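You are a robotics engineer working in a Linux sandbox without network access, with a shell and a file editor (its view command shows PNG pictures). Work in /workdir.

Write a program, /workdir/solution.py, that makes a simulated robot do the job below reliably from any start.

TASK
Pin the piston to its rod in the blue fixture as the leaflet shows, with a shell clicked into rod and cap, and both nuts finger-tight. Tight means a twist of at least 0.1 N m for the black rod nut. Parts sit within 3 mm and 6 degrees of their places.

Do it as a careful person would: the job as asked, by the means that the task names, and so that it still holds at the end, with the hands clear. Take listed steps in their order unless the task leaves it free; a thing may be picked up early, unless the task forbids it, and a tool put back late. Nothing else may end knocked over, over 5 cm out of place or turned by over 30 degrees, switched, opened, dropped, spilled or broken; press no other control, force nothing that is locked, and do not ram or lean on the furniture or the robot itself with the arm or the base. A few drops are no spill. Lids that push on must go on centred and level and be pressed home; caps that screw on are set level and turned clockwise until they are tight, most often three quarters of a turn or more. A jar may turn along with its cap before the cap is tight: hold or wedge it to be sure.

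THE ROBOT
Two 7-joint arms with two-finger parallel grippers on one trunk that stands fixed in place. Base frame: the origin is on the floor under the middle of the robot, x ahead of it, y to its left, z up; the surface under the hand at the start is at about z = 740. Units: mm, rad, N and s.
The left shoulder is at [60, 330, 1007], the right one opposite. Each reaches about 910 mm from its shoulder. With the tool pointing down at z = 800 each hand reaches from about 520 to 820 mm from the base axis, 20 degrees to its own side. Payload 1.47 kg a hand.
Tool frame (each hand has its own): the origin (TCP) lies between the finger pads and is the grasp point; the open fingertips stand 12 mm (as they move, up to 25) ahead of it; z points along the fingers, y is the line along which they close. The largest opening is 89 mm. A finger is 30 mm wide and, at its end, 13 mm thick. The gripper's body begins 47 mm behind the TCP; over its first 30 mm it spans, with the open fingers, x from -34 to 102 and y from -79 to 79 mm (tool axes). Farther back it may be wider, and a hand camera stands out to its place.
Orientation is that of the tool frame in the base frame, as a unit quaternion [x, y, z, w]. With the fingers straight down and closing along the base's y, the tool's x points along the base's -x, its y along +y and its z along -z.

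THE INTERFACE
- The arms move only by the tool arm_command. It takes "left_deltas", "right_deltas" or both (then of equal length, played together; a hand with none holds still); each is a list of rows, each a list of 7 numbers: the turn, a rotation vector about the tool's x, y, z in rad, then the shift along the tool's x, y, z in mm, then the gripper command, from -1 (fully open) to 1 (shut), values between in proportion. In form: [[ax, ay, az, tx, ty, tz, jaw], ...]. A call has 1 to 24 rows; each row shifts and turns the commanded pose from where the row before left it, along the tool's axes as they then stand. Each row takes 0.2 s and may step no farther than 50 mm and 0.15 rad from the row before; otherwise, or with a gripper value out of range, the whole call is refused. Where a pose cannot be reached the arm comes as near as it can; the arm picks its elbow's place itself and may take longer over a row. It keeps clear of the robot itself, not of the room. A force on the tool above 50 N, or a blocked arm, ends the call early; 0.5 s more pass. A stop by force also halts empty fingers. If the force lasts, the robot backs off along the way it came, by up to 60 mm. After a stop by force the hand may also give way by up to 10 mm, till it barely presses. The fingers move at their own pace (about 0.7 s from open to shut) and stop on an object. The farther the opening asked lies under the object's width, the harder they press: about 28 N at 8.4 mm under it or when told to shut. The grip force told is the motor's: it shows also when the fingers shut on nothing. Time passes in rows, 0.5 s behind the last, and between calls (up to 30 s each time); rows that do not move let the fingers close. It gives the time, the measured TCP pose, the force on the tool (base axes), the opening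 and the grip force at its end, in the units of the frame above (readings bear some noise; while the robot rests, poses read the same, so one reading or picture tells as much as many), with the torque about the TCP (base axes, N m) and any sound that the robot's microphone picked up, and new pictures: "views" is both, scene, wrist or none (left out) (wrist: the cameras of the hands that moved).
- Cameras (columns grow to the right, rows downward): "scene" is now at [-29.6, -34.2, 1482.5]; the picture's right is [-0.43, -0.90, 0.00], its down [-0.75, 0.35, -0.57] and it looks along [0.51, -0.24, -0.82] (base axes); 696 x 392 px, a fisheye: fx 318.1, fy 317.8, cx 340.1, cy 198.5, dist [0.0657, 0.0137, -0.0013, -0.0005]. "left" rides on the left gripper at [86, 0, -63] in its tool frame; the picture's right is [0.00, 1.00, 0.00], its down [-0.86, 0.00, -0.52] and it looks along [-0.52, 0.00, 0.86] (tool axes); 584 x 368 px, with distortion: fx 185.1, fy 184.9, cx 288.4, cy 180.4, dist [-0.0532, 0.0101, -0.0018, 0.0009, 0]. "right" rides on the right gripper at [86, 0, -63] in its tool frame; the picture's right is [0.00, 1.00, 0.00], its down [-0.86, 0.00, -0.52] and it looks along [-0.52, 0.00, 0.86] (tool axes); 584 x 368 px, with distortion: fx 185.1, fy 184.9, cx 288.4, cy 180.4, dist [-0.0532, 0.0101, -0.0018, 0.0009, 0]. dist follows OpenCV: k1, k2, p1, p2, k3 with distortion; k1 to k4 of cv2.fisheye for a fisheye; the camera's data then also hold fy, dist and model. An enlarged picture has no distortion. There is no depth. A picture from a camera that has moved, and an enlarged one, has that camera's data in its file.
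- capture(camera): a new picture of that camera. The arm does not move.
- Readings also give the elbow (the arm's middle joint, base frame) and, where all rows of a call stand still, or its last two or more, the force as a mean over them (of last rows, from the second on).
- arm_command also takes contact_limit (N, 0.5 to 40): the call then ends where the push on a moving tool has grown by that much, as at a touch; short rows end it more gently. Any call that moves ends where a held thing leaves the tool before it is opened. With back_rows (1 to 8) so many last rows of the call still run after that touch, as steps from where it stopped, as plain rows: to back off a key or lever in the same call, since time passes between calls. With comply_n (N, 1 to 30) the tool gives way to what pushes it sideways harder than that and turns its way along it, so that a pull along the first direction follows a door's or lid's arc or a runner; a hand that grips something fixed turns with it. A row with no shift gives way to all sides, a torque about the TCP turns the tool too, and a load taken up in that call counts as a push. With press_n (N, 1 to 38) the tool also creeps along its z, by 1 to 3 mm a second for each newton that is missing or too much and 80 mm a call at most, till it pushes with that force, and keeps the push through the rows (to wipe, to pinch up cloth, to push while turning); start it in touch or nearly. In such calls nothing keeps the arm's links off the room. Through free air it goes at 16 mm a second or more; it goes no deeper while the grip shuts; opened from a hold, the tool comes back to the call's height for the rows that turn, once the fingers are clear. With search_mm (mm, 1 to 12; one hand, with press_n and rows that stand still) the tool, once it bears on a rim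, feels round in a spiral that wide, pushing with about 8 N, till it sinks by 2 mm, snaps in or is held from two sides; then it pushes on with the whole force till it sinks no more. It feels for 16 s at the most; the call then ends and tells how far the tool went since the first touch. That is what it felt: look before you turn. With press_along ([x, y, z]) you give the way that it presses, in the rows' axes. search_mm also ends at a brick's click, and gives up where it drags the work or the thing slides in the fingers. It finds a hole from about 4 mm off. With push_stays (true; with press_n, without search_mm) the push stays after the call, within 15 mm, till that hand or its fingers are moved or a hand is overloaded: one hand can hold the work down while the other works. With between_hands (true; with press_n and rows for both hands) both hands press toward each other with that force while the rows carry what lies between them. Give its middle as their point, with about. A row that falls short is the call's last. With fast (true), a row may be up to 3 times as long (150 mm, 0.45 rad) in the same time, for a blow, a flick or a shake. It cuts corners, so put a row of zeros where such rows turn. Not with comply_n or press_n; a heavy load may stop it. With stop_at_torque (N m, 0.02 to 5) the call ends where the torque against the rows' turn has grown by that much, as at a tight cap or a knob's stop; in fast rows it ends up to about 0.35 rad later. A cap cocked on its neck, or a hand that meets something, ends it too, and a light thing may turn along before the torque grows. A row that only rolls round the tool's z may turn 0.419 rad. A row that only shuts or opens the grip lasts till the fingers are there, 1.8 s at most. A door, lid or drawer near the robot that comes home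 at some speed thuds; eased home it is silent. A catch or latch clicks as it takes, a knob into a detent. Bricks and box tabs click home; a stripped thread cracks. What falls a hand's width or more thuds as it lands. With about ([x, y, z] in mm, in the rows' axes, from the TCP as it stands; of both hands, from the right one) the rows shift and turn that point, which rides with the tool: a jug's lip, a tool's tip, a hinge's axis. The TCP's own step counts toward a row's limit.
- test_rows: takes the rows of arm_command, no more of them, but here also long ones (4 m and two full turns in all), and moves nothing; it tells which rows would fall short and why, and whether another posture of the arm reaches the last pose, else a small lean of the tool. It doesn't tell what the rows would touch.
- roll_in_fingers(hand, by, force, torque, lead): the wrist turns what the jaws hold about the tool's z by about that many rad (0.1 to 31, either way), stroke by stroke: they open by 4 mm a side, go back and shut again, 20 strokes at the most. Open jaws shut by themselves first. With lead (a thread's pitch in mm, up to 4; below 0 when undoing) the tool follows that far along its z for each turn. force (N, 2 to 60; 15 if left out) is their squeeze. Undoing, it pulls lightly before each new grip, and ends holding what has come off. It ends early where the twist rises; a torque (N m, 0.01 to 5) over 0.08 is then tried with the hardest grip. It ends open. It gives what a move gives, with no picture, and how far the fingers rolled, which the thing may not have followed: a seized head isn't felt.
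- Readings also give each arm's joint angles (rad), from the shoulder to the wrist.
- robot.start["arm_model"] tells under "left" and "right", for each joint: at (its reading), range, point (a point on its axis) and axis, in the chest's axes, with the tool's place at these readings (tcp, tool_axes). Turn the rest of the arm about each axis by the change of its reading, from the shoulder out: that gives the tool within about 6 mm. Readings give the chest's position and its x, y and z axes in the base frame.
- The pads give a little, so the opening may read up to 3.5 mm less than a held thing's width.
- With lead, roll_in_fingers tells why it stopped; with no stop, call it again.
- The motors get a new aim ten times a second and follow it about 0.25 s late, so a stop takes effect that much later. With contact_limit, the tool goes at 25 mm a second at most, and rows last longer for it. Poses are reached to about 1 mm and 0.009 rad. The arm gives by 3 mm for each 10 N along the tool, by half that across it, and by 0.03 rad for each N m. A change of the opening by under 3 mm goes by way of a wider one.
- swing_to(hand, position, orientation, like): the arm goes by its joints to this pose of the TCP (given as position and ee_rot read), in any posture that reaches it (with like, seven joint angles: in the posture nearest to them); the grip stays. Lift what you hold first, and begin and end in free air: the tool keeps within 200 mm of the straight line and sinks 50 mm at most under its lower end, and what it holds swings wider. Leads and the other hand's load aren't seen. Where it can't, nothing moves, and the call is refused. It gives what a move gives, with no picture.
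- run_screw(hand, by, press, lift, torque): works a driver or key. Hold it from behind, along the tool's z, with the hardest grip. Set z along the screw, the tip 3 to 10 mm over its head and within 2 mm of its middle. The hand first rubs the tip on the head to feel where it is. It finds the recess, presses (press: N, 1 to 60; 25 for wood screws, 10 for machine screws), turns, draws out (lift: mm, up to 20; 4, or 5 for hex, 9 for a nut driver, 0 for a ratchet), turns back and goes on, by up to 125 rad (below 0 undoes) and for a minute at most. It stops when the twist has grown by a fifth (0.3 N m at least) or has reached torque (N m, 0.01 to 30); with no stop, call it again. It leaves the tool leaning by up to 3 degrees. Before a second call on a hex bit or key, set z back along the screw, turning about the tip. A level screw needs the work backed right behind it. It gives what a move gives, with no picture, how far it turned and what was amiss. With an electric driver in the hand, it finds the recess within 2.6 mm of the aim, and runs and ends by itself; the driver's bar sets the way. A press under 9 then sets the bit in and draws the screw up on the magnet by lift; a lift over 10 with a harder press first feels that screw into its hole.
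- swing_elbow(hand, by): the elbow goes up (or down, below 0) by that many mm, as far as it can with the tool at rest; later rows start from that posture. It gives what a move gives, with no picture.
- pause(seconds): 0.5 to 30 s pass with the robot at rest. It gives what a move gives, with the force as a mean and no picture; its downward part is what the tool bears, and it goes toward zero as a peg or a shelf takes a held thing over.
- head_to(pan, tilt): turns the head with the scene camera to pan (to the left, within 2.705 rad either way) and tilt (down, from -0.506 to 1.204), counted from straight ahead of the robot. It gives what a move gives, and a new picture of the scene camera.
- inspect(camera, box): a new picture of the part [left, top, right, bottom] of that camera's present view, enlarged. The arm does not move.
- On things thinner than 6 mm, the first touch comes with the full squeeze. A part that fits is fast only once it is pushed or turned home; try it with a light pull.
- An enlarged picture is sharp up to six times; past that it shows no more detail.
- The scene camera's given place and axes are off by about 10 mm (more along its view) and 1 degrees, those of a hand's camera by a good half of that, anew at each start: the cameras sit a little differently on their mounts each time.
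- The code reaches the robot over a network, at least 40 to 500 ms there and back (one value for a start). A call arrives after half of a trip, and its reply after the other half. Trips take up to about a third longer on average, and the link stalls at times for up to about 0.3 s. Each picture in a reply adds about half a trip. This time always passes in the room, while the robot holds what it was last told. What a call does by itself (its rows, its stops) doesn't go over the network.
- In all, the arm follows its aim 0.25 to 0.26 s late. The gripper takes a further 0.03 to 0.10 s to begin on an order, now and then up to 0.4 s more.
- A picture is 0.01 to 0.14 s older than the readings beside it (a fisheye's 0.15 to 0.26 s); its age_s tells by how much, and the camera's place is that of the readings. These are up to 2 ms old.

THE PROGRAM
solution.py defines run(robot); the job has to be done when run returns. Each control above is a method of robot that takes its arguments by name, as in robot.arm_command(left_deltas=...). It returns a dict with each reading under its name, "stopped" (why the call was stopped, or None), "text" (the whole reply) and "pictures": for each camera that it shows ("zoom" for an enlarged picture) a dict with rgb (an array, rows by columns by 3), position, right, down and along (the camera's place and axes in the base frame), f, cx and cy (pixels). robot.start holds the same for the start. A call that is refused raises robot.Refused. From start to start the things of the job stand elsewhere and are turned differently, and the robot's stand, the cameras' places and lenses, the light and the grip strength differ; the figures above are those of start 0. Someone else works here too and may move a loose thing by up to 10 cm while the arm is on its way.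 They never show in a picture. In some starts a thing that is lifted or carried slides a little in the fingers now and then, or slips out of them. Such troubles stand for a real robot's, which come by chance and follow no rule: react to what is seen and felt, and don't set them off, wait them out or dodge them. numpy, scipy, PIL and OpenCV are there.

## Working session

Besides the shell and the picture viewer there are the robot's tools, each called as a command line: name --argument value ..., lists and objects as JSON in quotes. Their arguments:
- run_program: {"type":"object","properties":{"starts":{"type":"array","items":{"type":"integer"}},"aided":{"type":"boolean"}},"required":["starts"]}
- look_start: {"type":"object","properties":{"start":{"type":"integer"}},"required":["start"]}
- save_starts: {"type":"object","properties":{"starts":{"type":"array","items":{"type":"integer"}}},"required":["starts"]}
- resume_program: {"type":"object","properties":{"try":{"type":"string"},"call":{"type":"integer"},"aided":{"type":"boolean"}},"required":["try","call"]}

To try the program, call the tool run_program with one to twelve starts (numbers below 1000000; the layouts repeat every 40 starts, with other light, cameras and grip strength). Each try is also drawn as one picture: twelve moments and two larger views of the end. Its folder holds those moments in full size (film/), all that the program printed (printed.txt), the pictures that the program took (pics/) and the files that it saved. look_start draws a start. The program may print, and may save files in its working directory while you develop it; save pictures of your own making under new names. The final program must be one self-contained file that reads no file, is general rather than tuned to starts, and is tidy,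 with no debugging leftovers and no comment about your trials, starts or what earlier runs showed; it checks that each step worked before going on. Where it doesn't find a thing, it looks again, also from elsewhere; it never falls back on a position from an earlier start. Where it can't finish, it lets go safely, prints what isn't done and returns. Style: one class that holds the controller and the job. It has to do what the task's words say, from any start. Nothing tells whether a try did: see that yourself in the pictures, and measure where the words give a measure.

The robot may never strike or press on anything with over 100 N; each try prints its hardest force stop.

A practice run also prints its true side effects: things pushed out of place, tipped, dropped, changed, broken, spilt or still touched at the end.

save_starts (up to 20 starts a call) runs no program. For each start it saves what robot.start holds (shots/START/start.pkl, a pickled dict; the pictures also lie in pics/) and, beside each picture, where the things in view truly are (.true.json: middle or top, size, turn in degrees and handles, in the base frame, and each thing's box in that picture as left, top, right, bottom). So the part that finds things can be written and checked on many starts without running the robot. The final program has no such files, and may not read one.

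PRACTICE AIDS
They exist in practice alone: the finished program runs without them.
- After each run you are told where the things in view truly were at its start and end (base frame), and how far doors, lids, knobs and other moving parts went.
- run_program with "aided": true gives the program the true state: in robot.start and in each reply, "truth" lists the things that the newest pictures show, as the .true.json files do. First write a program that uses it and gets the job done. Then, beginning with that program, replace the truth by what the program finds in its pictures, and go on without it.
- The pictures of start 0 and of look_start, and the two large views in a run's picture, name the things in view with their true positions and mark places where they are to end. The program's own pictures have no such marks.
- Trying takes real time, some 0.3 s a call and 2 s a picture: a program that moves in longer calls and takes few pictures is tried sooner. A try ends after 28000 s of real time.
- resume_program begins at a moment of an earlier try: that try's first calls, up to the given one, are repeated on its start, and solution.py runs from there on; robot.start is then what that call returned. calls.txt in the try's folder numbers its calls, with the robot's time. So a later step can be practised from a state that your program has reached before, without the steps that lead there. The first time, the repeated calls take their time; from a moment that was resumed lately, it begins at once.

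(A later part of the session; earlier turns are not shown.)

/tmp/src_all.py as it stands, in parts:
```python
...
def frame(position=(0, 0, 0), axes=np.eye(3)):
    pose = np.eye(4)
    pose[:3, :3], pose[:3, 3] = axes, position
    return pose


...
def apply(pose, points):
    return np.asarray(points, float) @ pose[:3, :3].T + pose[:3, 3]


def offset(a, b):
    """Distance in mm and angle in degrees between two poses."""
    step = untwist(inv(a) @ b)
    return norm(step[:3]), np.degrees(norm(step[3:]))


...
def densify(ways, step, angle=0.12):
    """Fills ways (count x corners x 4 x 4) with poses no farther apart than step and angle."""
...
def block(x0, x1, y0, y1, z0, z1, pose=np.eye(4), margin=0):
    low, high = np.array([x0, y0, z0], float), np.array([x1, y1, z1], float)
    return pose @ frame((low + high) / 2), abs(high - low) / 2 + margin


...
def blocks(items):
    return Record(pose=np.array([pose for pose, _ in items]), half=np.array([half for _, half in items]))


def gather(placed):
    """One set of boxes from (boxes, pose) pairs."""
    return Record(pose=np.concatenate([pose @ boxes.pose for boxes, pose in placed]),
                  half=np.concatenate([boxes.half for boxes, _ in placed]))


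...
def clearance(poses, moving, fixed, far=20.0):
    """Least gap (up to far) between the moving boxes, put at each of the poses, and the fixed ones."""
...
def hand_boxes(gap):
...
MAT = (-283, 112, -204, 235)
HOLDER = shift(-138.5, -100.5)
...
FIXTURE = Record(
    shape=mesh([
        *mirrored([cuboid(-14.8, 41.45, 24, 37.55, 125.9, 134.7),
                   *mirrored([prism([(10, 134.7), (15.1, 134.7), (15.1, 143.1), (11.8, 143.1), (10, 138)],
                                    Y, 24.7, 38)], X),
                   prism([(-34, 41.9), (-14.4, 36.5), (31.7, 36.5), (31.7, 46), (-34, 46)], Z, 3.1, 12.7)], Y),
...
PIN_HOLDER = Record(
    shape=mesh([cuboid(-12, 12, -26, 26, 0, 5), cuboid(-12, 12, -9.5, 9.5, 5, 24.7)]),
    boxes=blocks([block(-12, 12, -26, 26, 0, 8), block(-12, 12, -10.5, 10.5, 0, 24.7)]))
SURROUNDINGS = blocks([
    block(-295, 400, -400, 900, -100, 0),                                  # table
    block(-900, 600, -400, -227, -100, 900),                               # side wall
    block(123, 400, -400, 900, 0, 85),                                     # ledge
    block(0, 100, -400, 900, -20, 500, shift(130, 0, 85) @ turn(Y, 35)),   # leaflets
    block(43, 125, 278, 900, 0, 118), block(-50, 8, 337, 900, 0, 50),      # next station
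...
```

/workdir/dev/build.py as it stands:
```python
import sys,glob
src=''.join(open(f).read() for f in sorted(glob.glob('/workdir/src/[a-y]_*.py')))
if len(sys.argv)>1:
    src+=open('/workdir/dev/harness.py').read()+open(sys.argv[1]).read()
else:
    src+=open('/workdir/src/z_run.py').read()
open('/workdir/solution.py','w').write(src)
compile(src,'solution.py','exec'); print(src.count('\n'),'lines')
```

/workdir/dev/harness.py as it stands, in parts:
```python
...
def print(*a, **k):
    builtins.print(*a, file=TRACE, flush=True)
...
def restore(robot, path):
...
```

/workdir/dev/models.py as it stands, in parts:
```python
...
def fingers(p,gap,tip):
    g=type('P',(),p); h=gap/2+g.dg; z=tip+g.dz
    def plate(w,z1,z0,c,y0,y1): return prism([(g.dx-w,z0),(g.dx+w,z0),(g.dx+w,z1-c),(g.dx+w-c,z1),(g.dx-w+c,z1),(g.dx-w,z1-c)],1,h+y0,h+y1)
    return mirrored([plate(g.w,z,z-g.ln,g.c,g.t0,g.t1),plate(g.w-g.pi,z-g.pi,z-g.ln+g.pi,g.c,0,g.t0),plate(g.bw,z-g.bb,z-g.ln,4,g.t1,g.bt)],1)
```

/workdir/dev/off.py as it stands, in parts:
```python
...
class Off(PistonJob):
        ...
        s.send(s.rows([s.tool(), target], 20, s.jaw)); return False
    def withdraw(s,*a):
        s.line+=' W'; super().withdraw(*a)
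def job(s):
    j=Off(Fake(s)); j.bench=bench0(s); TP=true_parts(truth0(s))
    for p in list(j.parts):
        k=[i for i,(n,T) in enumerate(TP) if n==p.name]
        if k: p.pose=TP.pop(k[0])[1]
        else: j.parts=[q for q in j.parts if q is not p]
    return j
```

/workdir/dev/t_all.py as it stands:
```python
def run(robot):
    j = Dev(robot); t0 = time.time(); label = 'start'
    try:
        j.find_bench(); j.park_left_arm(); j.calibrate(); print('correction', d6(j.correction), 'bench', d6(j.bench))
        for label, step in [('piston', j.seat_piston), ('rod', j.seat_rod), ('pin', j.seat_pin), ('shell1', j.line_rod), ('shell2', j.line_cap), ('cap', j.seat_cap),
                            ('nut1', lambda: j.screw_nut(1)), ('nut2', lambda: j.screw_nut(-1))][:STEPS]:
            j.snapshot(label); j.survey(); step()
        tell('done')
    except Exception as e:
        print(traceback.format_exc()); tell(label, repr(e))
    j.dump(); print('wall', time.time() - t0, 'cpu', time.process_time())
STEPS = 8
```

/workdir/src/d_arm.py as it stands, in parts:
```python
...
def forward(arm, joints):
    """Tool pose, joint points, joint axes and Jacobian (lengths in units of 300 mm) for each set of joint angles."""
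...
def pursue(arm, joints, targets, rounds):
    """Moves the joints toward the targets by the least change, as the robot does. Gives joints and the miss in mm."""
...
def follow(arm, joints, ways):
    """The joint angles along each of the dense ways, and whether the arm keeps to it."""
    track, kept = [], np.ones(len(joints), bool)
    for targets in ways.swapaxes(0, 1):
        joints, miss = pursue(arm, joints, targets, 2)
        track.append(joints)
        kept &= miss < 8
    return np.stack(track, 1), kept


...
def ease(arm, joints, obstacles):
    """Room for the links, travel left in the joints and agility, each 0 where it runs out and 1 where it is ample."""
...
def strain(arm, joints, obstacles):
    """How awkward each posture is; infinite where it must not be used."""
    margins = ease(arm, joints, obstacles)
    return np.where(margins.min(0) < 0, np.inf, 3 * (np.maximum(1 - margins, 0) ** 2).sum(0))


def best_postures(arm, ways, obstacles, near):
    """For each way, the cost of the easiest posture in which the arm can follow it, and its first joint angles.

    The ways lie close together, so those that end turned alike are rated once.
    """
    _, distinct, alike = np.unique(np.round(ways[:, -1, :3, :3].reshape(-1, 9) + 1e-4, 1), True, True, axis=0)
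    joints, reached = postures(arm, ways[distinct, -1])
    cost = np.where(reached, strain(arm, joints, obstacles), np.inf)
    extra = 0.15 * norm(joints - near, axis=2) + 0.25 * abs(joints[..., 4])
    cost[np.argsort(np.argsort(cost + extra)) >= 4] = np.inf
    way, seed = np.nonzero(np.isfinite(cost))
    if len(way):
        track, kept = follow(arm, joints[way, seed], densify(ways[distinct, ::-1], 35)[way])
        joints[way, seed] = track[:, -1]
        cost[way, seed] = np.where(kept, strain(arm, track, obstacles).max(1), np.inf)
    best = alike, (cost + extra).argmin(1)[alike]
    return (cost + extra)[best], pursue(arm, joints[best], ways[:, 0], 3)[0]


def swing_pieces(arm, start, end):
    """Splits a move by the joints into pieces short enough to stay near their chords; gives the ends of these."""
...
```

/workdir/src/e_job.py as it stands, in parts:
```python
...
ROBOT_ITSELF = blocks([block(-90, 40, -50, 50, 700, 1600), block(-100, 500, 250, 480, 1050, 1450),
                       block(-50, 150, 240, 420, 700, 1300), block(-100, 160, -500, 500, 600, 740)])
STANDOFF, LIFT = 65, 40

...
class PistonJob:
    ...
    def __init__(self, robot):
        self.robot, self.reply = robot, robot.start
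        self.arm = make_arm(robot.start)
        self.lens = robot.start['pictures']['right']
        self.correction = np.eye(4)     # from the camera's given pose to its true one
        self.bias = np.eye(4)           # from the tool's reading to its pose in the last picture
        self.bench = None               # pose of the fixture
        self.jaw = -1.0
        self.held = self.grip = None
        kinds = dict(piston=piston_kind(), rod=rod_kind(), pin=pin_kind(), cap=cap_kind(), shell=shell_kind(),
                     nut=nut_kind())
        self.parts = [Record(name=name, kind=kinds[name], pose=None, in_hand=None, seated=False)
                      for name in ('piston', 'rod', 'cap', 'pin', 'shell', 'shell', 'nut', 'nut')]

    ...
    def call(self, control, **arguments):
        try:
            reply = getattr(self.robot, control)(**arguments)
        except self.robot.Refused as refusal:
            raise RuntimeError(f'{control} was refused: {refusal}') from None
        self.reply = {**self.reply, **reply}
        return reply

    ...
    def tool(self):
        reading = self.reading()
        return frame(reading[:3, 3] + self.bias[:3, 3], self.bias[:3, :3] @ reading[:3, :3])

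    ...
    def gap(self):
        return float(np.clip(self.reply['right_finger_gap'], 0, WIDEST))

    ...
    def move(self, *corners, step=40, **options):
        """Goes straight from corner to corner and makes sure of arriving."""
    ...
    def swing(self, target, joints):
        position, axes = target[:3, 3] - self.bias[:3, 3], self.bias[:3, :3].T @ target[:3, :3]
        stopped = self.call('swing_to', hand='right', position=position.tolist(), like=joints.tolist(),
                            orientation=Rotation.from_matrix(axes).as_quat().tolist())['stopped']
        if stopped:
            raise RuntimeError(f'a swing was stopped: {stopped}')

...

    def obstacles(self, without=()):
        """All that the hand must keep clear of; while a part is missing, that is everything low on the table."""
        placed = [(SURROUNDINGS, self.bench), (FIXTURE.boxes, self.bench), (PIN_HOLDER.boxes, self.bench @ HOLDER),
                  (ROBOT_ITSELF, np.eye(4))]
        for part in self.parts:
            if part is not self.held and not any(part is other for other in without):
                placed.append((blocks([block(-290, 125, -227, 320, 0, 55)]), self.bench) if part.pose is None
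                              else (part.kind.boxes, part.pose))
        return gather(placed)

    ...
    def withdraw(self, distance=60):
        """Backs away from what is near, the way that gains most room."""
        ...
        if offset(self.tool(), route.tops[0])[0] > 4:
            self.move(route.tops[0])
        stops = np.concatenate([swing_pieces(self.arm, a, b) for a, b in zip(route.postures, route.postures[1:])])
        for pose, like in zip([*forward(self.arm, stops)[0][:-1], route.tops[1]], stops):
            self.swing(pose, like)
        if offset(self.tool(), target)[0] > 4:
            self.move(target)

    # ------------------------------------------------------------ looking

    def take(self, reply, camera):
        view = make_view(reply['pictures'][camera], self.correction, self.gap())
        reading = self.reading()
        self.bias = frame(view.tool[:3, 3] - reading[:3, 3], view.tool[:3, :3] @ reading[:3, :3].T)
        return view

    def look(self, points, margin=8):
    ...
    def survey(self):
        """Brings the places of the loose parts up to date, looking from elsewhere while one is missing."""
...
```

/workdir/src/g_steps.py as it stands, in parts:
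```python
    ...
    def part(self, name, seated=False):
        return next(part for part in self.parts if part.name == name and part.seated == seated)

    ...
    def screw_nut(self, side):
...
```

run_program --starts '[17,20,3,0]' --aided true

```text
start 17: the program ran to its end; ended at 384 s after 246 calls; force stops 0; side effects: none; picture: runs/015_start17/film.png
truly, at the start (base frame, mm): piston middle [512.0, -259.0, 765.0], turned -168.0 degrees; connecting rod middle [594.0, -97.0, 750.0], turned -88.0 degrees; piston pin middle [510.0, -371.0, 767.0], turned -90.0 degrees; rod cap middle [412.0, -269.0, 754.0], turned -109.0 degrees; bearing shell middle [424.0, -107.0, 750.0], turned -70.0 degrees; bearing shell middle [432.0, -169.0, 750.0], turned -81.0 degrees; black rod nut middle [699.0, -384.0, 745.0], turned 110.0 degrees; black rod nut middle [547.0, -417.0, 745.0], turned 151.0 degrees; air line plug middle [400.0, 28.0, 746.0], turned 90.0 degrees; air line plug middle [440.0, 28.0, 746.0], turned 90.0 degrees; air line plug middle [480.0, 28.0, 746.0], turned 90.0 degrees; air line plug middle [520.0, 28.0, 746.0], turned 90.0 degrees; air line plug middle [560.0, 28.0, 746.0], turned 90.0 degrees
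truly, at the end (base frame, mm): piston middle [512.0, -259.0, 765.0], turned -168.0 degrees; connecting rod middle [601.0, -102.0, 750.0], turned -86.0 degrees; piston pin middle [510.0, -371.0, 767.0], turned -90.0 degrees; rod cap middle [412.0, -269.0, 754.0], turned -109.0 degrees; bearing shell middle [424.0, -107.0, 750.0], turned -70.0 degrees; bearing shell middle [432.0, -169.0, 750.0], turned -81.0 degrees; black rod nut middle [699.0, -384.0, 745.0], turned 110.0 degrees; black rod nut middle [547.0, -417.0, 745.0], turned 151.0 degrees; air line plug middle [560.0, 28.0, 746.0], turned 90.0 degrees; air line plug middle [520.0, 28.0, 746.0], turned 90.0 degrees; air line plug middle [480.0, 28.0, 746.0], turned 90.0 degrees; air line plug middle [440.0, 28.0, 746.0], turned 90.0 degrees; air line plug middle [400.0, 28.0, 746.0], turned 90.0 degrees; piston and rod leaflet middle [880.0, -270.0, 953.0], turned -90.0 degrees; air line chart middle [877.0, 197.0, 953.0], turned -90.0 degrees; valve bridge middle [515.0, 530.0, 748.0], turned -86.0 degrees
 e40:r.r. s40:X e12:..rr e40:.rr. s40:X e12:.... e40:.... s40:.... e12:....

start 20: the program ran to its end; ended at 201 s after 164 calls; force stops 0; side effects: none; picture: runs/015_start20/film.png
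truly, at the start (base frame, mm): piston middle [507.0, -236.0, 765.0], turned -75.0 degrees; connecting rod middle [677.0, -77.0, 750.0], turned -107.0 degrees; piston pin middle [510.0, -372.0, 767.0], turned -90.0 degrees; rod cap middle [455.0, -103.0, 754.0], turned -109.0 degrees; bearing shell middle [391.0, -45.0, 750.0], turned -72.0 degrees; bearing shell middle [416.0, -193.0, 750.0], turned -58.0 degrees; black rod nut middle [665.0, 20.0, 745.0], turned -175.0 degrees; black rod nut middle [715.0, -197.0, 745.0], turned 82.0 degrees; air line plug middle [480.0, 28.0, 746.0], turned 90.0 degrees; air line plug middle [440.0, 28.0, 746.0], turned 90.0 degrees; air line plug middle [520.0, 28.0, 746.0], turned 90.0 degrees; air line plug middle [400.0, 28.0, 746.0], turned 90.0 degrees; air line plug middle [560.0, 28.0, 746.0], turned 90.0 degrees
truly, at the end (base frame, mm): piston middle [507.0, -236.0, 765.0], turned -75.0 degrees; connecting rod middle [678.0, -68.0, 750.0], turned -95.0 degrees; piston pin middle [510.0, -372.0, 767.0], turned -90.0 degrees; rod cap middle [455.0, -103.0, 754.0], turned -109.0 degrees; bearing shell middle [391.0, -45.0, 750.0], turned -72.0 degrees; bearing shell middle [416.0, -193.0, 750.0], turned -58.0 degrees; black rod nut middle [665.0, 20.0, 745.0], turned -175.0 degrees; black rod nut middle [715.0, -197.0, 745.0], turned 82.0 degrees; valve bridge middle [515.0, 530.0, 748.0], turned -86.0 degrees; valve bridge middle [515.0, 580.0, 748.0], turned -94.0 degrees; piston and rod leaflet middle [878.0, -256.0, 953.0], turned -89.0 degrees; black valve spring middle [485.0, 662.0, 761.0], turned 60.0 degrees
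 e40:.rr. s40:.X e12:X e40:X s40:.... e12:X e40:X s40:.... e12:X

start 3: the program ran to its end; ended at 388 s after 261 calls; force stops 0; side effects: none; picture: runs/015_start3/film.png
truly, at the start (base frame, mm): piston middle [457.0, -323.0, 765.0], turned 52.0 degrees; connecting rod middle [572.0, -133.0, 750.0], turned -118.0 degrees; piston pin middle [460.0, -422.0, 767.0], turned -90.0 degrees; rod cap middle [441.0, -211.0, 754.0], turned -98.0 degrees; bearing shell middle [380.0, -156.0, 750.0], turned -108.0 degrees; bearing shell middle [381.0, -273.0, 750.0], turned -95.0 degrees; black rod nut middle [330.0, -258.0, 745.0], turned -8.0 degrees; black rod nut middle [371.0, -393.0, 745.0], turned 122.0 degrees; air line plug middle [350.0, -22.0, 746.0], turned 90.0 degrees; air line plug middle [390.0, -22.0, 746.0], turned 90.0 degrees; air line plug middle [430.0, -22.0, 746.0], turned 90.0 degrees; air line plug middle [470.0, -22.0, 746.0], turned 90.0 degrees; air line plug middle [510.0, -22.0, 746.0], turned 90.0 degrees
truly, at the end (base frame, mm): piston middle [457.0, -323.0, 765.0], turned 52.0 degrees; connecting rod middle [574.0, -125.0, 750.0], turned -118.0 degrees; piston pin middle [460.0, -422.0, 767.0], turned -90.0 degrees; rod cap middle [441.0, -211.0, 754.0], turned -98.0 degrees; bearing shell middle [380.0, -156.0, 750.0], turned -108.0 degrees; bearing shell middle [381.0, -273.0, 750.0], turned -95.0 degrees; black rod nut middle [330.0, -258.0, 745.0], turned -8.0 degrees; black rod nut middle [371.0, -393.0, 745.0], turned 122.0 degrees; air line plug middle [510.0, -22.0, 746.0], turned 90.0 degrees; air line plug middle [470.0, -22.0, 746.0], turned 90.0 degrees; air line plug middle [430.0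, -22.0, 746.0], turned 90.0 degrees; air line plug middle [390.0, -22.0, 746.0], turned 90.0 degrees; piston and rod leaflet middle [828.0, -312.0, 953.0], turned -90.0 degrees; air line plug middle [350.0, -22.0, 746.0], turned 90.0 degrees; air line chart middle [827.0, 147.0, 953.0], turned -90.0 degrees; valve bridge middle [465.0, 480.0, 748.0], turned -86.0 degrees
 e40:.... s40:.... e12:r... e40:.... s40:.... e12:.... e40:.... s40:.... e12:r...

start 0: the program ran to its end; ended at 394 s after 260 calls; force stops 0; side effects: none; picture: runs/015_start0/film.png
truly, at the start (base frame, mm): piston middle [338.0, -302.0, 765.0], turned -79.0 degrees; connecting rod middle [494.0, -71.0, 750.0], turned -96.0 degrees; piston pin middle [410.0, -371.0, 767.0], turned -90.0 degrees; rod cap middle [378.0, -176.0, 754.0], turned 71.0 degrees; bearing shell middle [361.0, -74.0, 750.0], turned -72.0 degrees; bearing shell middle [316.0, -109.0, 750.0], turned -90.0 degrees; black rod nut middle [293.0, -183.0, 745.0], turned -175.0 degrees; black rod nut middle [488.0, -158.0, 745.0], turned -92.0 degrees; air line plug middle [380.0, 28.0, 746.0], turned 90.0 degrees; air line plug middle [420.0, 28.0, 746.0], turned 90.0 degrees; air line plug middle [340.0, 28.0, 746.0], turned 90.0 degrees; air line plug middle [460.0, 28.0, 746.0], turned 90.0 degrees; air line plug middle [300.0, 28.0, 746.0], turned 90.0 degrees
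truly, at the end (base frame, mm): piston middle [338.0, -302.0, 765.0], turned -79.0 degrees; connecting rod middle [497.0, -63.0, 750.0], turned -96.0 degrees; piston pin middle [410.0, -371.0, 767.0], turned -90.0 degrees; rod cap middle [378.0, -176.0, 754.0], turned 71.0 degrees; bearing shell middle [361.0, -74.0, 750.0], turned -72.0 degrees; bearing shell middle [316.0, -109.0, 750.0], turned -90.0 degrees; black rod nut middle [293.0, -183.0, 745.0], turned -175.0 degrees; black rod nut middle [488.0, -158.0, 745.0], turned -92.0 degrees; air line plug middle [460.0, 28.0, 746.0], turned 90.0 degrees; air line plug middle [420.0, 28.0, 746.0], turned 90.0 degrees; air line plug middle [380.0, 28.0, 746.0], turned 90.0 degrees; air line plug middle [340.0, 28.0, 746.0], turned 90.0 degrees; air line plug middle [300.0, 28.0, 746.0], turned 90.0 degrees; piston and rod leaflet middle [777.0, -256.0, 953.0], turned -90.0 degrees; air line chart middle [777.0, 197.0, 953.0], turned -90.0 degrees; valve bridge middle [415.0, 530.0, 748.0], turned -86.0 degrees
 e40:.... s40:.... e12:.... e40:.... s40:.... e12:.... e40:.... s40:.... e12:....
```

```bash
cd /workdir && for s in 17 20; do echo == $s; grep -B6 -A0 'Traceback' runs/015_start$s/trace.txt | grep -v 'inspect\|glide' | cut -c1-190 | head -24; grep '^RuntimeError' runs/015_start$s/trace.txt; done
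```

```text
== 17
  [63] t116 arm_c n2 {'contact_limit': 5} at [-60.27 174.81  27.15] F[-0.9  0.1  0. ] M[-0.02  0.01  0.03] gap 34.1  
  [64] t117 arm_c n1  at [-60.07 174.51  27.25] F[ 0.6 -0.4  0.6] M[ 0.12 -0.04 -0.03] gap 24.8  
  [65] t118 arm_c n3  at [-60.57 175.41  67.15] F[-0.2  0.1 -4.7] M[-0.01  0.08 -0.01] gap 24.8  
  [66] t120 arm_c n4  at [-61.37 175.31 186.75] F[0.1 0.2 0. ] M[-0.03  0.02  0.01] gap 0.0  
>> hand rod share 0.20 n325 change [ 1.    0.11 -0.18 -0.44 -0.89  1.04] at [ -8.78 175.98 166.57  -1.12  88.78   0.45] [([-51.9, 171.0, 10.0], -87.0, 90)]
Traceback (most recent call last):
--
  [134] t217 arm_c n7 {'contact_limit': 5} at [-54.48 170.89  31.51] F[-0.3 -0.4  0.4] M[ 0.02  0.02 -0.01] gap 33.6  
  [135] t219 arm_c n2 {'contact_limit': 5} at [-53.58 170.69  29.21] F[-0.3  0.1 -0.1] M[ 0.01  0.02 -0.01] gap 33.6  
  [136] t220 arm_c n1  at [-53.48 170.49  29.31] F[0.2 1.  1.3] M[-0.06  0.07  0.05] gap 24.9  
  [137] t221 arm_c n3  at [-54.08 170.29  68.31] F[-0.5  0.3 -4. ] M[-0.01  0.03  0.01] gap 24.9  
  [138] t223 arm_c n4  at [-53.98 170.79 188.81] F[ 0.4 -0.2 -0.7] M[ 0.01  0.   -0.02] gap 0.1  stopped in row 4 : the held thing left the tool; the commanded pose is now the measured one
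Traceback (most recent call last):
RuntimeError: the rod has slipped
RuntimeError: a move ended 1 mm short: stopped in row 4 (right hand): the held thing left the tool; the commanded pose is now the measured one
== 20
>> hand rod share 0.92 n448 change [ 0.24  0.11  0.37  0.08 -0.73 -0.05] at [ 74.77 186.98 167.98  11.04  90.61 -10.44] [([28.2, 198.2, 170.1], -104.0, 91)]
  [66] t104 arm_c n4  at [ 16.31 197.94  70.75] F[-1.5 -1.3 -4.4] M[ 0.03  0.07 -0.13] gap 24.2  
  [67] t106 arm_c n1  at [ 13.02 202.75  70.65] F[-0.2  0.2 -4.2] M[0.05 0.12 0.04] gap 24.2  
>> hand rod share 0.40 n439 change [-0.41 -0.04 -3.25 -0.05  0.4  -0.01] at [ 73.12 188.34  52.08  10.49  89.98 -10.83] [([30.2, 198.2, 49.1], -104.0, 70)]
Traceback (most recent call last):
--
>> survey piston[-141.   36.   24.] rod[ 29. 202.  10.] cap[-193.  169.   14.] pin[-139. -100.   27.] shell[-257.  226.   10.] shell[-232.   78.   10.] nut[ 17. 292.   5.] nut[66. 74.  5.]
  [76] t115 arm_c n1  at [-130.55   30.03  348.89] F[-0.3 -0.1 -0.5] M[-0.01  0.01 -0.01] gap 88.4  
  [77] t117 arm_c n4  at [-145.95   28.66  405.89] F[-0.4  0.  -0.3] M[ 0.02 -0.01  0.01] gap 88.4  
Traceback (most recent call last):
--
>> survey piston[-141.   36.   24.] rod[ 29. 202.   9.] cap[-193.  169.   14.] pin[-138.  -99.   27.] shell[-257.  226.   10.] shell[-232.   78.   10.] nut[ 17. 291.   5.] nut[67. 74.  5.]
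  [84] t122 arm_c n1  at [-130.35   32.25  351.4 ] F[ 0.2  0.2 -0.2] M[-0.03  0.01 -0.04] gap 88.4  
  [85] t123 arm_c n4  at [-147.15   34.28  408.3 ] F[0.1 0.1 0. ] M[ 0.   -0.01 -0.02] gap 88.4  
Traceback (most recent call last):
--
>> survey piston[-141.   36.   24.] rod[ 30. 203.   8.] cap[-193.  169.   13.] pin[-138.  -99.   28.] shell[-257.  227.   10.] shell[-232.   78.   10.] nut[ 17. 292.   5.] nut[66. 74.  5.]
  [119] t157 arm_c n1  at [-130.67   30.18  349.27] F[ 1.  -1.3  0.4] M[0. 0. 0.] gap 88.3  
  [120] t158 arm_c n5  at [-147.67   29.41  408.47] F[-0.3  0.5  0.1] M[0.04 0.   0.  ] gap 88.3  
Traceback (most recent call last):
--
>> survey piston[-142.   35.   24.] rod[ 29. 203.   8.] cap[-194.  169.   13.] pin[-139.  -99.   28.] shell[-257.  226.   10.] shell[-232.   78.   10.] nut[ 16. 292.   5.] nut[66. 74.  5.]
  [127] t163 arm_c n1  at [-129.46   27.78  349.44] F[-0.4  0.4  0. ] M[ 0.01 -0.02 -0.01] gap 88.3  
  [128] t164 arm_c n5  at [-144.46   29.9   407.34] F[-0.7 -0.2 -0.1] M[ 0.01  0.01 -0.02] gap 88.3  
RuntimeError: the rod has slipped
RuntimeError: no clear way leads there
RuntimeError: no clear way leads there
RuntimeError: no clear way leads there
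RuntimeError: no clear way leads there
RuntimeError: no clear way leads there
```

```bash
cd /workdir
python3 - <<'EOF'
s=open('src/d_arm.py').read()
s=s.replace('''    """The joint angles along each of the dense ways, and whether the arm keeps to it."""
    track, kept = [], np.ones(len(joints), bool)
    for targets in ways.swapaxes(0, 1):
        joints, miss = pursue(arm, joints, targets, 2)
        track.append(joints)
        kept &= miss < 8
    return np.stack(track, 1), kept
''','''    """The joint angles along each of the dense ways, and where the arm keeps to it."""
    track, kept = [], []
    for targets in ways.swapaxes(0, 1):
        joints, miss = pursue(arm, joints, targets, 2)
        track.append(joints)
        kept.append(miss < 8)
    return np.stack(track, 1), np.stack(kept, 1)
''').replace("np.where(kept, strain(arm, track, obstacles).max(1), np.inf)","np.where(kept, strain(arm, track, obstacles), np.inf).max(1)")
open('src/d_arm.py','w').write(s)

s=open('src/e_job.py').read()
a=s.index("    def obstacles(self"); b=s.index("    # ------------------------------------------------------------ looking")
s=s[:a]+'''    def obstacles(self, without=(), aloft=False):
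        """All that the hand must keep clear of; aloft, or while a part is missing, that is all low on the table."""
        parts = [part for part in self.parts if part is not self.held and not any(part is other for other in without)]
        placed = [(SURROUNDINGS, self.bench), (FIXTURE.boxes, self.bench), (PIN_HOLDER.boxes, self.bench @ HOLDER),
                  (ROBOT_ITSELF, np.eye(4)), *((part.kind.boxes, part.pose) for part in parts if part.pose is not None)]
        if aloft or any(part.pose is None for part in parts):
            placed.append((LITTER, self.bench))
        return gather(placed)

    def hand_and_load(self):
        load = [(self.held.kind.boxes, self.held.in_hand)] if self.held else []
        return gather([(hand_boxes(round(self.gap())), np.eye(4)), *load])

    def in_free_air(self, poses, margin):
        """Whether the hand and its load are clear of everything, and the load is over the table's free part."""
        free = clearance(poses, self.hand_and_load(), self.obstacles(aloft=True), far=margin + 1) > margin
        x, y, _ = np.moveaxis(apply(inv(self.bench), poses[..., :3, 3]), -1, 0)
        return free & (x > MAT[0] + 15) & (y < MAT[3] + 15) if self.held else free

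    def gateways(self, pose, joints):
        """Places in free air to which straight ways lead from a pose, with their joint angles and distances."""
        directions = [-pose[:3, Z], (0, 0, 1), (-0.6, 0, 0.8), (0, 0.6, 0.8), (0, -0.6, 0.8), (0.5, -0.5, 0.7), (-1, 0, 0)]
        lengths, fixed = np.arange(0, 241, 10), self.obstacles()
        ways = np.array([[frame(length * np.array(d)) @ pose for length in lengths] for d in directions])
        track, kept = follow(self.arm, np.tile(joints, (len(ways), 1)), ways)
        margins, room = ease(self.arm, track, fixed), clearance(ways, self.hand_and_load(), fixed, far=6)
        kept &= (margins > np.minimum(margins[..., :1], 0) - 0.1).all(0) & (room > room[:, :1] - 2)
        free = np.logical_and.accumulate(kept, 1) & (margins.min(0) > 0) & self.in_free_air(ways, 18)
        free &= np.cumsum(free, 1) % 5 == 1
        free[1:, 0] = False
        return ways[free], track[free], lengths[free.nonzero()[1]]

    def passable(self, tracks):
        """Which of these dense tracks of joint angles the arm can run through with its load."""
        good = ease(self.arm, tracks, self.obstacles()).min((0, 2)) > 0
        for some in (np.s_[3::6], np.s_[:]):
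            if good.any():
                tools = forward(self.arm, tracks[good, some].reshape(-1, 7))[0]
                good[good] = self.in_free_air(tools, 14).reshape(good.sum(), -1).all(1)
        return good

    def swingable(self, starts, ends):
        return self.passable(np.linspace(starts, ends, 36, axis=1))

    def detour(self, start, end):
        """Postures, one or two, by way of which the arm can swing from start to end; None if none are found."""
        first, last = forward(self.arm, np.array([start, end]))[0][:, :3, 3]
        for spread in (0.15, 0.4, 0.8):
            shares = self.random.uniform(0.2, 0.8, (120, 1))
            vias = start + shares * (end - start) + self.random.normal(0, spread, (120, 7))
            aims = forward(self.arm, vias)[0]
            aims[:, :3, 3] = first + shares * (last - first) + self.random.normal((0, 0, 40), 70, (120, 3))
            vias = pursue(self.arm, vias, aims, 4)[0]
            vias = vias[ease(self.arm, vias, self.obstacles()).min(0) > 0.3]
            near, far = (vias[self.swingable(joints + 0 * vias, vias)] if len(vias) else vias for joints in (start, end))
            if len(near) and len(far):
                length = norm(near - start, axis=1)[:, None] + norm(near[:, None] - far, axis=2) + norm(far - end, axis=1)
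                i, j = np.unravel_index(np.argsort(length + 0.5 * (near[:, None] != far).any(2), axis=None)[:60], length.shape)
                for k in np.flatnonzero(self.swingable(near[i], far[j])):
                    return [near[i[k]]] if (near[i[k]] == far[j[k]]).all() else [near[i[k]], far[j[k]]]
        return None

    def route(self, target, joints):
        """A way to the target: the gateways out and in, and the postures between them unless rows lead across."""
        (outs, starts, away), (ins, ends, back) = self.gateways(self.tool(), self.joints()), self.gateways(target, joints)
        length = away[:, None] + 0.5 * norm(outs[:, None, :3, 3] - ins[:, :3, 3], axis=2) + back
        order = np.argsort(length, axis=None)
        for first in range(0, min(length.size, 160), 20):
            i, j = np.unravel_index(order[first:first + 20], length.shape)
            tracks, kept = follow(self.arm, starts[i], densify(np.stack([outs[i], ins[j]], 1), 15, 0.08))
            straight = kept.all(1) & (abs(tracks[:, -1] - ends[j]).max(1) < 0.2)
            if straight.any():
                for k in np.flatnonzero(straight)[self.passable(tracks[straight])]:
                    return outs[i[k]], ins[j[k]], []
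            for k in np.flatnonzero(self.swingable(starts[i], ends[j])):
                return outs[i[k]], ins[j[k]], [starts[i[k]], ends[j[k]]]
        for i, j in zip(*np.unravel_index(order[np.arange(5) * len(order) // 10], length.shape)) if len(order) else ():
            vias = self.detour(starts[i], ends[j])
            if vias:
                return outs[i], ins[j], [starts[i], *vias, ends[j]]
        raise RuntimeError('no clear way leads there')

    def travel(self, target, joints):
        """Brings the hand through free air to the target, arriving in the given posture."""
        out, gateway, postures = self.route(target, joints)
        step = 25 if self.held else 40
        if not postures:
            self.move(out, gateway, target, step=step)
            return
        if offset(self.tool(), out)[0] > 4:
            self.move(out, step=step)
        stops = np.concatenate([swing_pieces(self.arm, a, b) for a, b in zip(postures, postures[1:])])
        for pose, like in zip([*forward(self.arm, stops)[0][:-1], gateway], stops):
            self.swing(pose, like)
        if offset(self.tool(), target)[0] > 4:
            self.move(target, step=step)

'''+s[b:]
s=s.replace("STANDOFF, LIFT = 65, 40","LITTER = blocks([block(-290, 125, -227, 320, 0, 40)])\nSTANDOFF, LIFT = 65, 40")
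s=s.replace("        self.jaw = -1.0\n","        self.jaw = -1.0\n        self.random = np.random.default_rng(0)\n")
open('src/e_job.py','w').write(s)
s=open('dev/off.py').read()
s=s.replace('''    def withdraw(s,*a):
        s.line+=' W'; super().withdraw(*a)
''','''    def detour(s,a,b):
        t=time.time(); r=super().detour(a,b); s.line+=f' {"D" if s.held else "d"}{len(r) if r else 0}'; return r
''')
open('dev/off.py','w').write(s)
EOF
cat > /tmp/r2.py <<'EOF'
exec(open('/workdir/dev/off.py').read())
for s in map(int,sys.argv[1:]):
    j=job(s); t0=time.time()
    for label, step in [('piston', j.seat_piston), ('rod', j.seat_rod), ('pin', j.seat_pin), ('shell1', j.line_rod), ('shell2', j.line_cap), ('cap', j.seat_cap),
                            ('nut1', lambda: j.screw_nut(1)), ('nut2', lambda: j.screw_nut(-1))]:
        j.line+=' |'+label
        try: j.survey(); step()
        except Exception as e:
            j.line+=' FAIL '+repr(e)+traceback.format_exc()[-300:]*(not isinstance(e,RuntimeError)); break
    print(s,j.line,f'{time.time()-t0:.0f}s n{j.robot.n}',flush=True)
EOF
export OMP_NUM_THREADS=1 OPENBLAS_NUM_THREADS=1; (python3 /tmp/r2.py 17 3 & python3 /tmp/r2.py 20 0; wait)
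```

```text
17  |piston 4sk:t50a-78U>t50a0U D1 |rod 4en:t5a-178D>t85a-0U D2 |pin d1 5en:t20a180D>t20a-0D D2 |shell1 d1 1ed:t0a110U>t0a90U |shell2 2ed:t0a99U>t0a71U |cap 12:t70a-19D>L 5:t0a120U>t90a-0D D2 |nut1 d2 11fl:t0a-136U>t0a84U FAIL RuntimeError('no clear way leads there') 21s n173
20  |piston 5sk:t50a15D>t50a0D d1 |rod 6en:t0a163U>t90a0D D2 |pin d2 5en:t20a180D>t20a-0D D2 |shell1 d2 1ed:t0a108U>t0a90U |shell2 1ed:t0a-58U>t0a71U |cap 11:t60a-19U>L d1 4:t0a120U>t90a-0D D2 |nut1 d2 10:t51a35U>L D1 3fl:t0a0U>t0a-0U |nut2 13:t51a-52U>L 3fl:t0a0U>t0a-0U 40s n251
3  |piston 5sk:t50a-38U>t50a0U d2 |rod 7en:t15a152U>t75a0D D2 |pin 5en:t20a180D>t20a-0D D2 |shell1 d2 1ed:t0a72U>t0a-90U |shell2 2ed:t0a85U>t0a82U |cap 14:t0a-8U>L 11:t60a-90U>L 5:t30a120D>t60a-0U |nut1 4fl:t0a22U>t0a-0U |nut2 3fl:t0a-28U>t0a-0U 28s n211
0  |piston 8sk:t40a-169U>t40a0U |rod d0 d2 7en:t15a174U>t75a0D |pin 6en:t15a180D>t15a-0D D0 D0 D0 D2 |shell1 d0 d2 1ed:t0a108U>t0a-90U |shell2 2ed:t0a90U>t0a71U |cap 17:t10a161D>L 14:t60a-120U>L 7:t30a120D>t60a-0U |nut1 6fl:t0a-145U>t0a-0U D1 |nut2 3fl:t0a-2U>t0a-0U 36s n232
```

```bash
cd /workdir && python3 dev/build.py dev/t_all.py
```

```text
1608 lines
```

run_program --starts '[0,20,3]' --aided true

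```text
start 0: the program ran to its end; ended at 81 s after 38 calls; force stops 0; side effects: pr piston is still touched; picture: runs/016_start0/film.png
truly, at the start (base frame, mm): piston middle [338.0, -302.0, 765.0], turned -79.0 degrees; connecting rod middle [494.0, -71.0, 750.0], turned -96.0 degrees; piston pin middle [410.0, -371.0, 767.0], turned -90.0 degrees; rod cap middle [378.0, -176.0, 754.0], turned 71.0 degrees; bearing shell middle [361.0, -74.0, 750.0], turned -72.0 degrees; bearing shell middle [316.0, -109.0, 750.0], turned -90.0 degrees; black rod nut middle [293.0, -183.0, 745.0], turned -175.0 degrees; black rod nut middle [488.0, -158.0, 745.0], turned -92.0 degrees; air line plug middle [380.0, 28.0, 746.0], turned 90.0 degrees; air line plug middle [420.0, 28.0, 746.0], turned 90.0 degrees; air line plug middle [340.0, 28.0, 746.0], turned 90.0 degrees; air line plug middle [460.0, 28.0, 746.0], turned 90.0 degrees; air line plug middle [300.0, 28.0, 746.0], turned 90.0 degrees
truly, at the end (base frame, mm): piston middle [338.0, -302.0, 805.0], turned -79.0 degrees; connecting rod middle [494.0, -71.0, 750.0], turned -96.0 degrees; piston pin middle [410.0, -371.0, 767.0], turned -90.0 degrees; rod cap middle [378.0, -176.0, 754.0], turned 71.0 degrees; bearing shell middle [361.0, -74.0, 750.0], turned -72.0 degrees; bearing shell middle [316.0, -109.0, 750.0], turned -90.0 degrees; black rod nut middle [293.0, -183.0, 745.0], turned -175.0 degrees; black rod nut middle [488.0, -158.0, 745.0], turned -92.0 degrees; air line plug middle [340.0, 28.0, 746.0], turned 90.0 degrees; air line plug middle [380.0, 28.0, 746.0], turned 90.0 degrees; air line plug middle [300.0, 28.0, 746.0], turned 90.0 degrees; air line plug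 middle [420.0, 28.0, 746.0], turned 90.0 degrees; air line plug middle [460.0, 28.0, 746.0], turned 90.0 degrees; valve bridge middle [415.0, 530.0, 748.0], turned -86.0 degrees; valve bridge middle [415.0, 580.0, 748.0], turned -94.0 degrees; rocker shaft middle [565.0, 510.0, 753.0], turned -90.0 degrees
piston RuntimeError('no clear way leads there')

start 20: the program ran to its end; ended at 154 s after 100 calls; force stops 0; side effects: pr pin is still touched; picture: runs/016_start20/film.png
truly, at the start (base frame, mm): piston middle [507.0, -236.0, 765.0], turned -75.0 degrees; connecting rod middle [677.0, -77.0, 750.0], turned -107.0 degrees; piston pin middle [510.0, -372.0, 767.0], turned -90.0 degrees; rod cap middle [455.0, -103.0, 754.0], turned -109.0 degrees; bearing shell middle [391.0, -45.0, 750.0], turned -72.0 degrees; bearing shell middle [416.0, -193.0, 750.0], turned -58.0 degrees; black rod nut middle [665.0, 20.0, 745.0], turned -175.0 degrees; black rod nut middle [715.0, -197.0, 745.0], turned 82.0 degrees; air line plug middle [480.0, 28.0, 746.0], turned 90.0 degrees; air line plug middle [440.0, 28.0, 746.0], turned 90.0 degrees; air line plug middle [520.0, 28.0, 746.0], turned 90.0 degrees; air line plug middle [400.0, 28.0, 746.0], turned 90.0 degrees; air line plug middle [560.0, 28.0, 746.0], turned 90.0 degrees
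truly, at the end (base frame, mm): piston middle [650.0, -271.0, 769.0], turned -90.0 degrees; connecting rod middle [667.0, -276.0, 857.0], turned -43.0 degrees; piston pin middle [621.0, -415.0, 843.0], turned -112.0 degrees; rod cap middle [455.0, -103.0, 754.0], turned -109.0 degrees; bearing shell middle [391.0, -45.0, 750.0], turned -72.0 degrees; bearing shell middle [416.0, -193.0, 750.0], turned -58.0 degrees; black rod nut middle [665.0, 20.0, 745.0], turned -175.0 degrees; black rod nut middle [715.0, -197.0, 745.0], turned 82.0 degrees; piston and rod leaflet middle [878.0, -256.0, 953.0], turned -89.0 degrees; valve bridge middle [515.0, 530.0, 748.0], turned -86.0 degrees; valve bridge middle [515.0, 580.0, 748.0], turned -94.0 degrees; air line plug middle [560.0, 28.0, 746.0], turned 90.0 degrees; air line plug middle [520.0, 28.0, 746.0], turned 90.0 degrees; black valve spring middle [485.0, 662.0, 761.0], turned 60.0 degrees
pin RuntimeError('swing_to was refused: it found no way there; nothing moved')

start 3: the program ran to its end; ended at 392 s after 229 calls; force stops 0; side effects: pr cap is still touched; picture: runs/016_start3/film.png
truly, at the start (base frame, mm): piston middle [457.0, -323.0, 765.0], turned 52.0 degrees; connecting rod middle [572.0, -133.0, 750.0], turned -118.0 degrees; piston pin middle [460.0, -422.0, 767.0], turned -90.0 degrees; rod cap middle [441.0, -211.0, 754.0], turned -98.0 degrees; bearing shell middle [380.0, -156.0, 750.0], turned -108.0 degrees; bearing shell middle [381.0, -273.0, 750.0], turned -95.0 degrees; black rod nut middle [330.0, -258.0, 745.0], turned -8.0 degrees; black rod nut middle [371.0, -393.0, 745.0], turned 122.0 degrees; air line plug middle [350.0, -22.0, 746.0], turned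 90.0 degrees; air line plug middle [390.0, -22.0, 746.0], turned 90.0 degrees; air line plug middle [430.0, -22.0, 746.0], turned 90.0 degrees; air line plug middle [470.0, -22.0, 746.0], turned 90.0 degrees; air line plug middle [510.0, -22.0, 746.0], turned 90.0 degrees
truly, at the end (base frame, mm): piston middle [600.0, -321.0, 769.0], turned 90.0 degrees; connecting rod middle [600.0, -321.0, 847.0], turned -90.0 degrees; piston pin middle [601.0, -321.0, 771.0], turned 90.0 degrees; rod cap middle [443.0, -211.0, 814.0], turned -98.0 degrees; bearing shell middle [443.0, -211.0, 818.0], turned -98.0 degrees; bearing shell middle [595.0, -321.0, 883.0], turned -90.0 degrees; black rod nut middle [330.0, -258.0, 745.0], turned -8.0 degrees; black rod nut middle [371.0, -393.0, 745.0], turned 122.0 degrees; air line plug middle [430.0, -22.0, 746.0], turned 90.0 degrees; air line plug middle [390.0, -22.0, 746.0], turned 90.0 degrees; air line plug middle [470.0, -22.0, 746.0], turned 90.0 degrees; air line plug middle [350.0, -22.0, 746.0], turned 90.0 degrees; air line plug middle [510.0, -22.0, 746.0], turned 90.0 degrees; valve bridge middle [465.0, 480.0, 748.0], turned -86.0 degrees; valve bridge middle [465.0, 530.0, 748.0], turned -94.0 degrees; piston and rod leaflet middle [828.0, -312.0, 953.0], turned -90.0 degrees
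cap RuntimeError('swing_to was refused: it found no way there; nothing moved')
```

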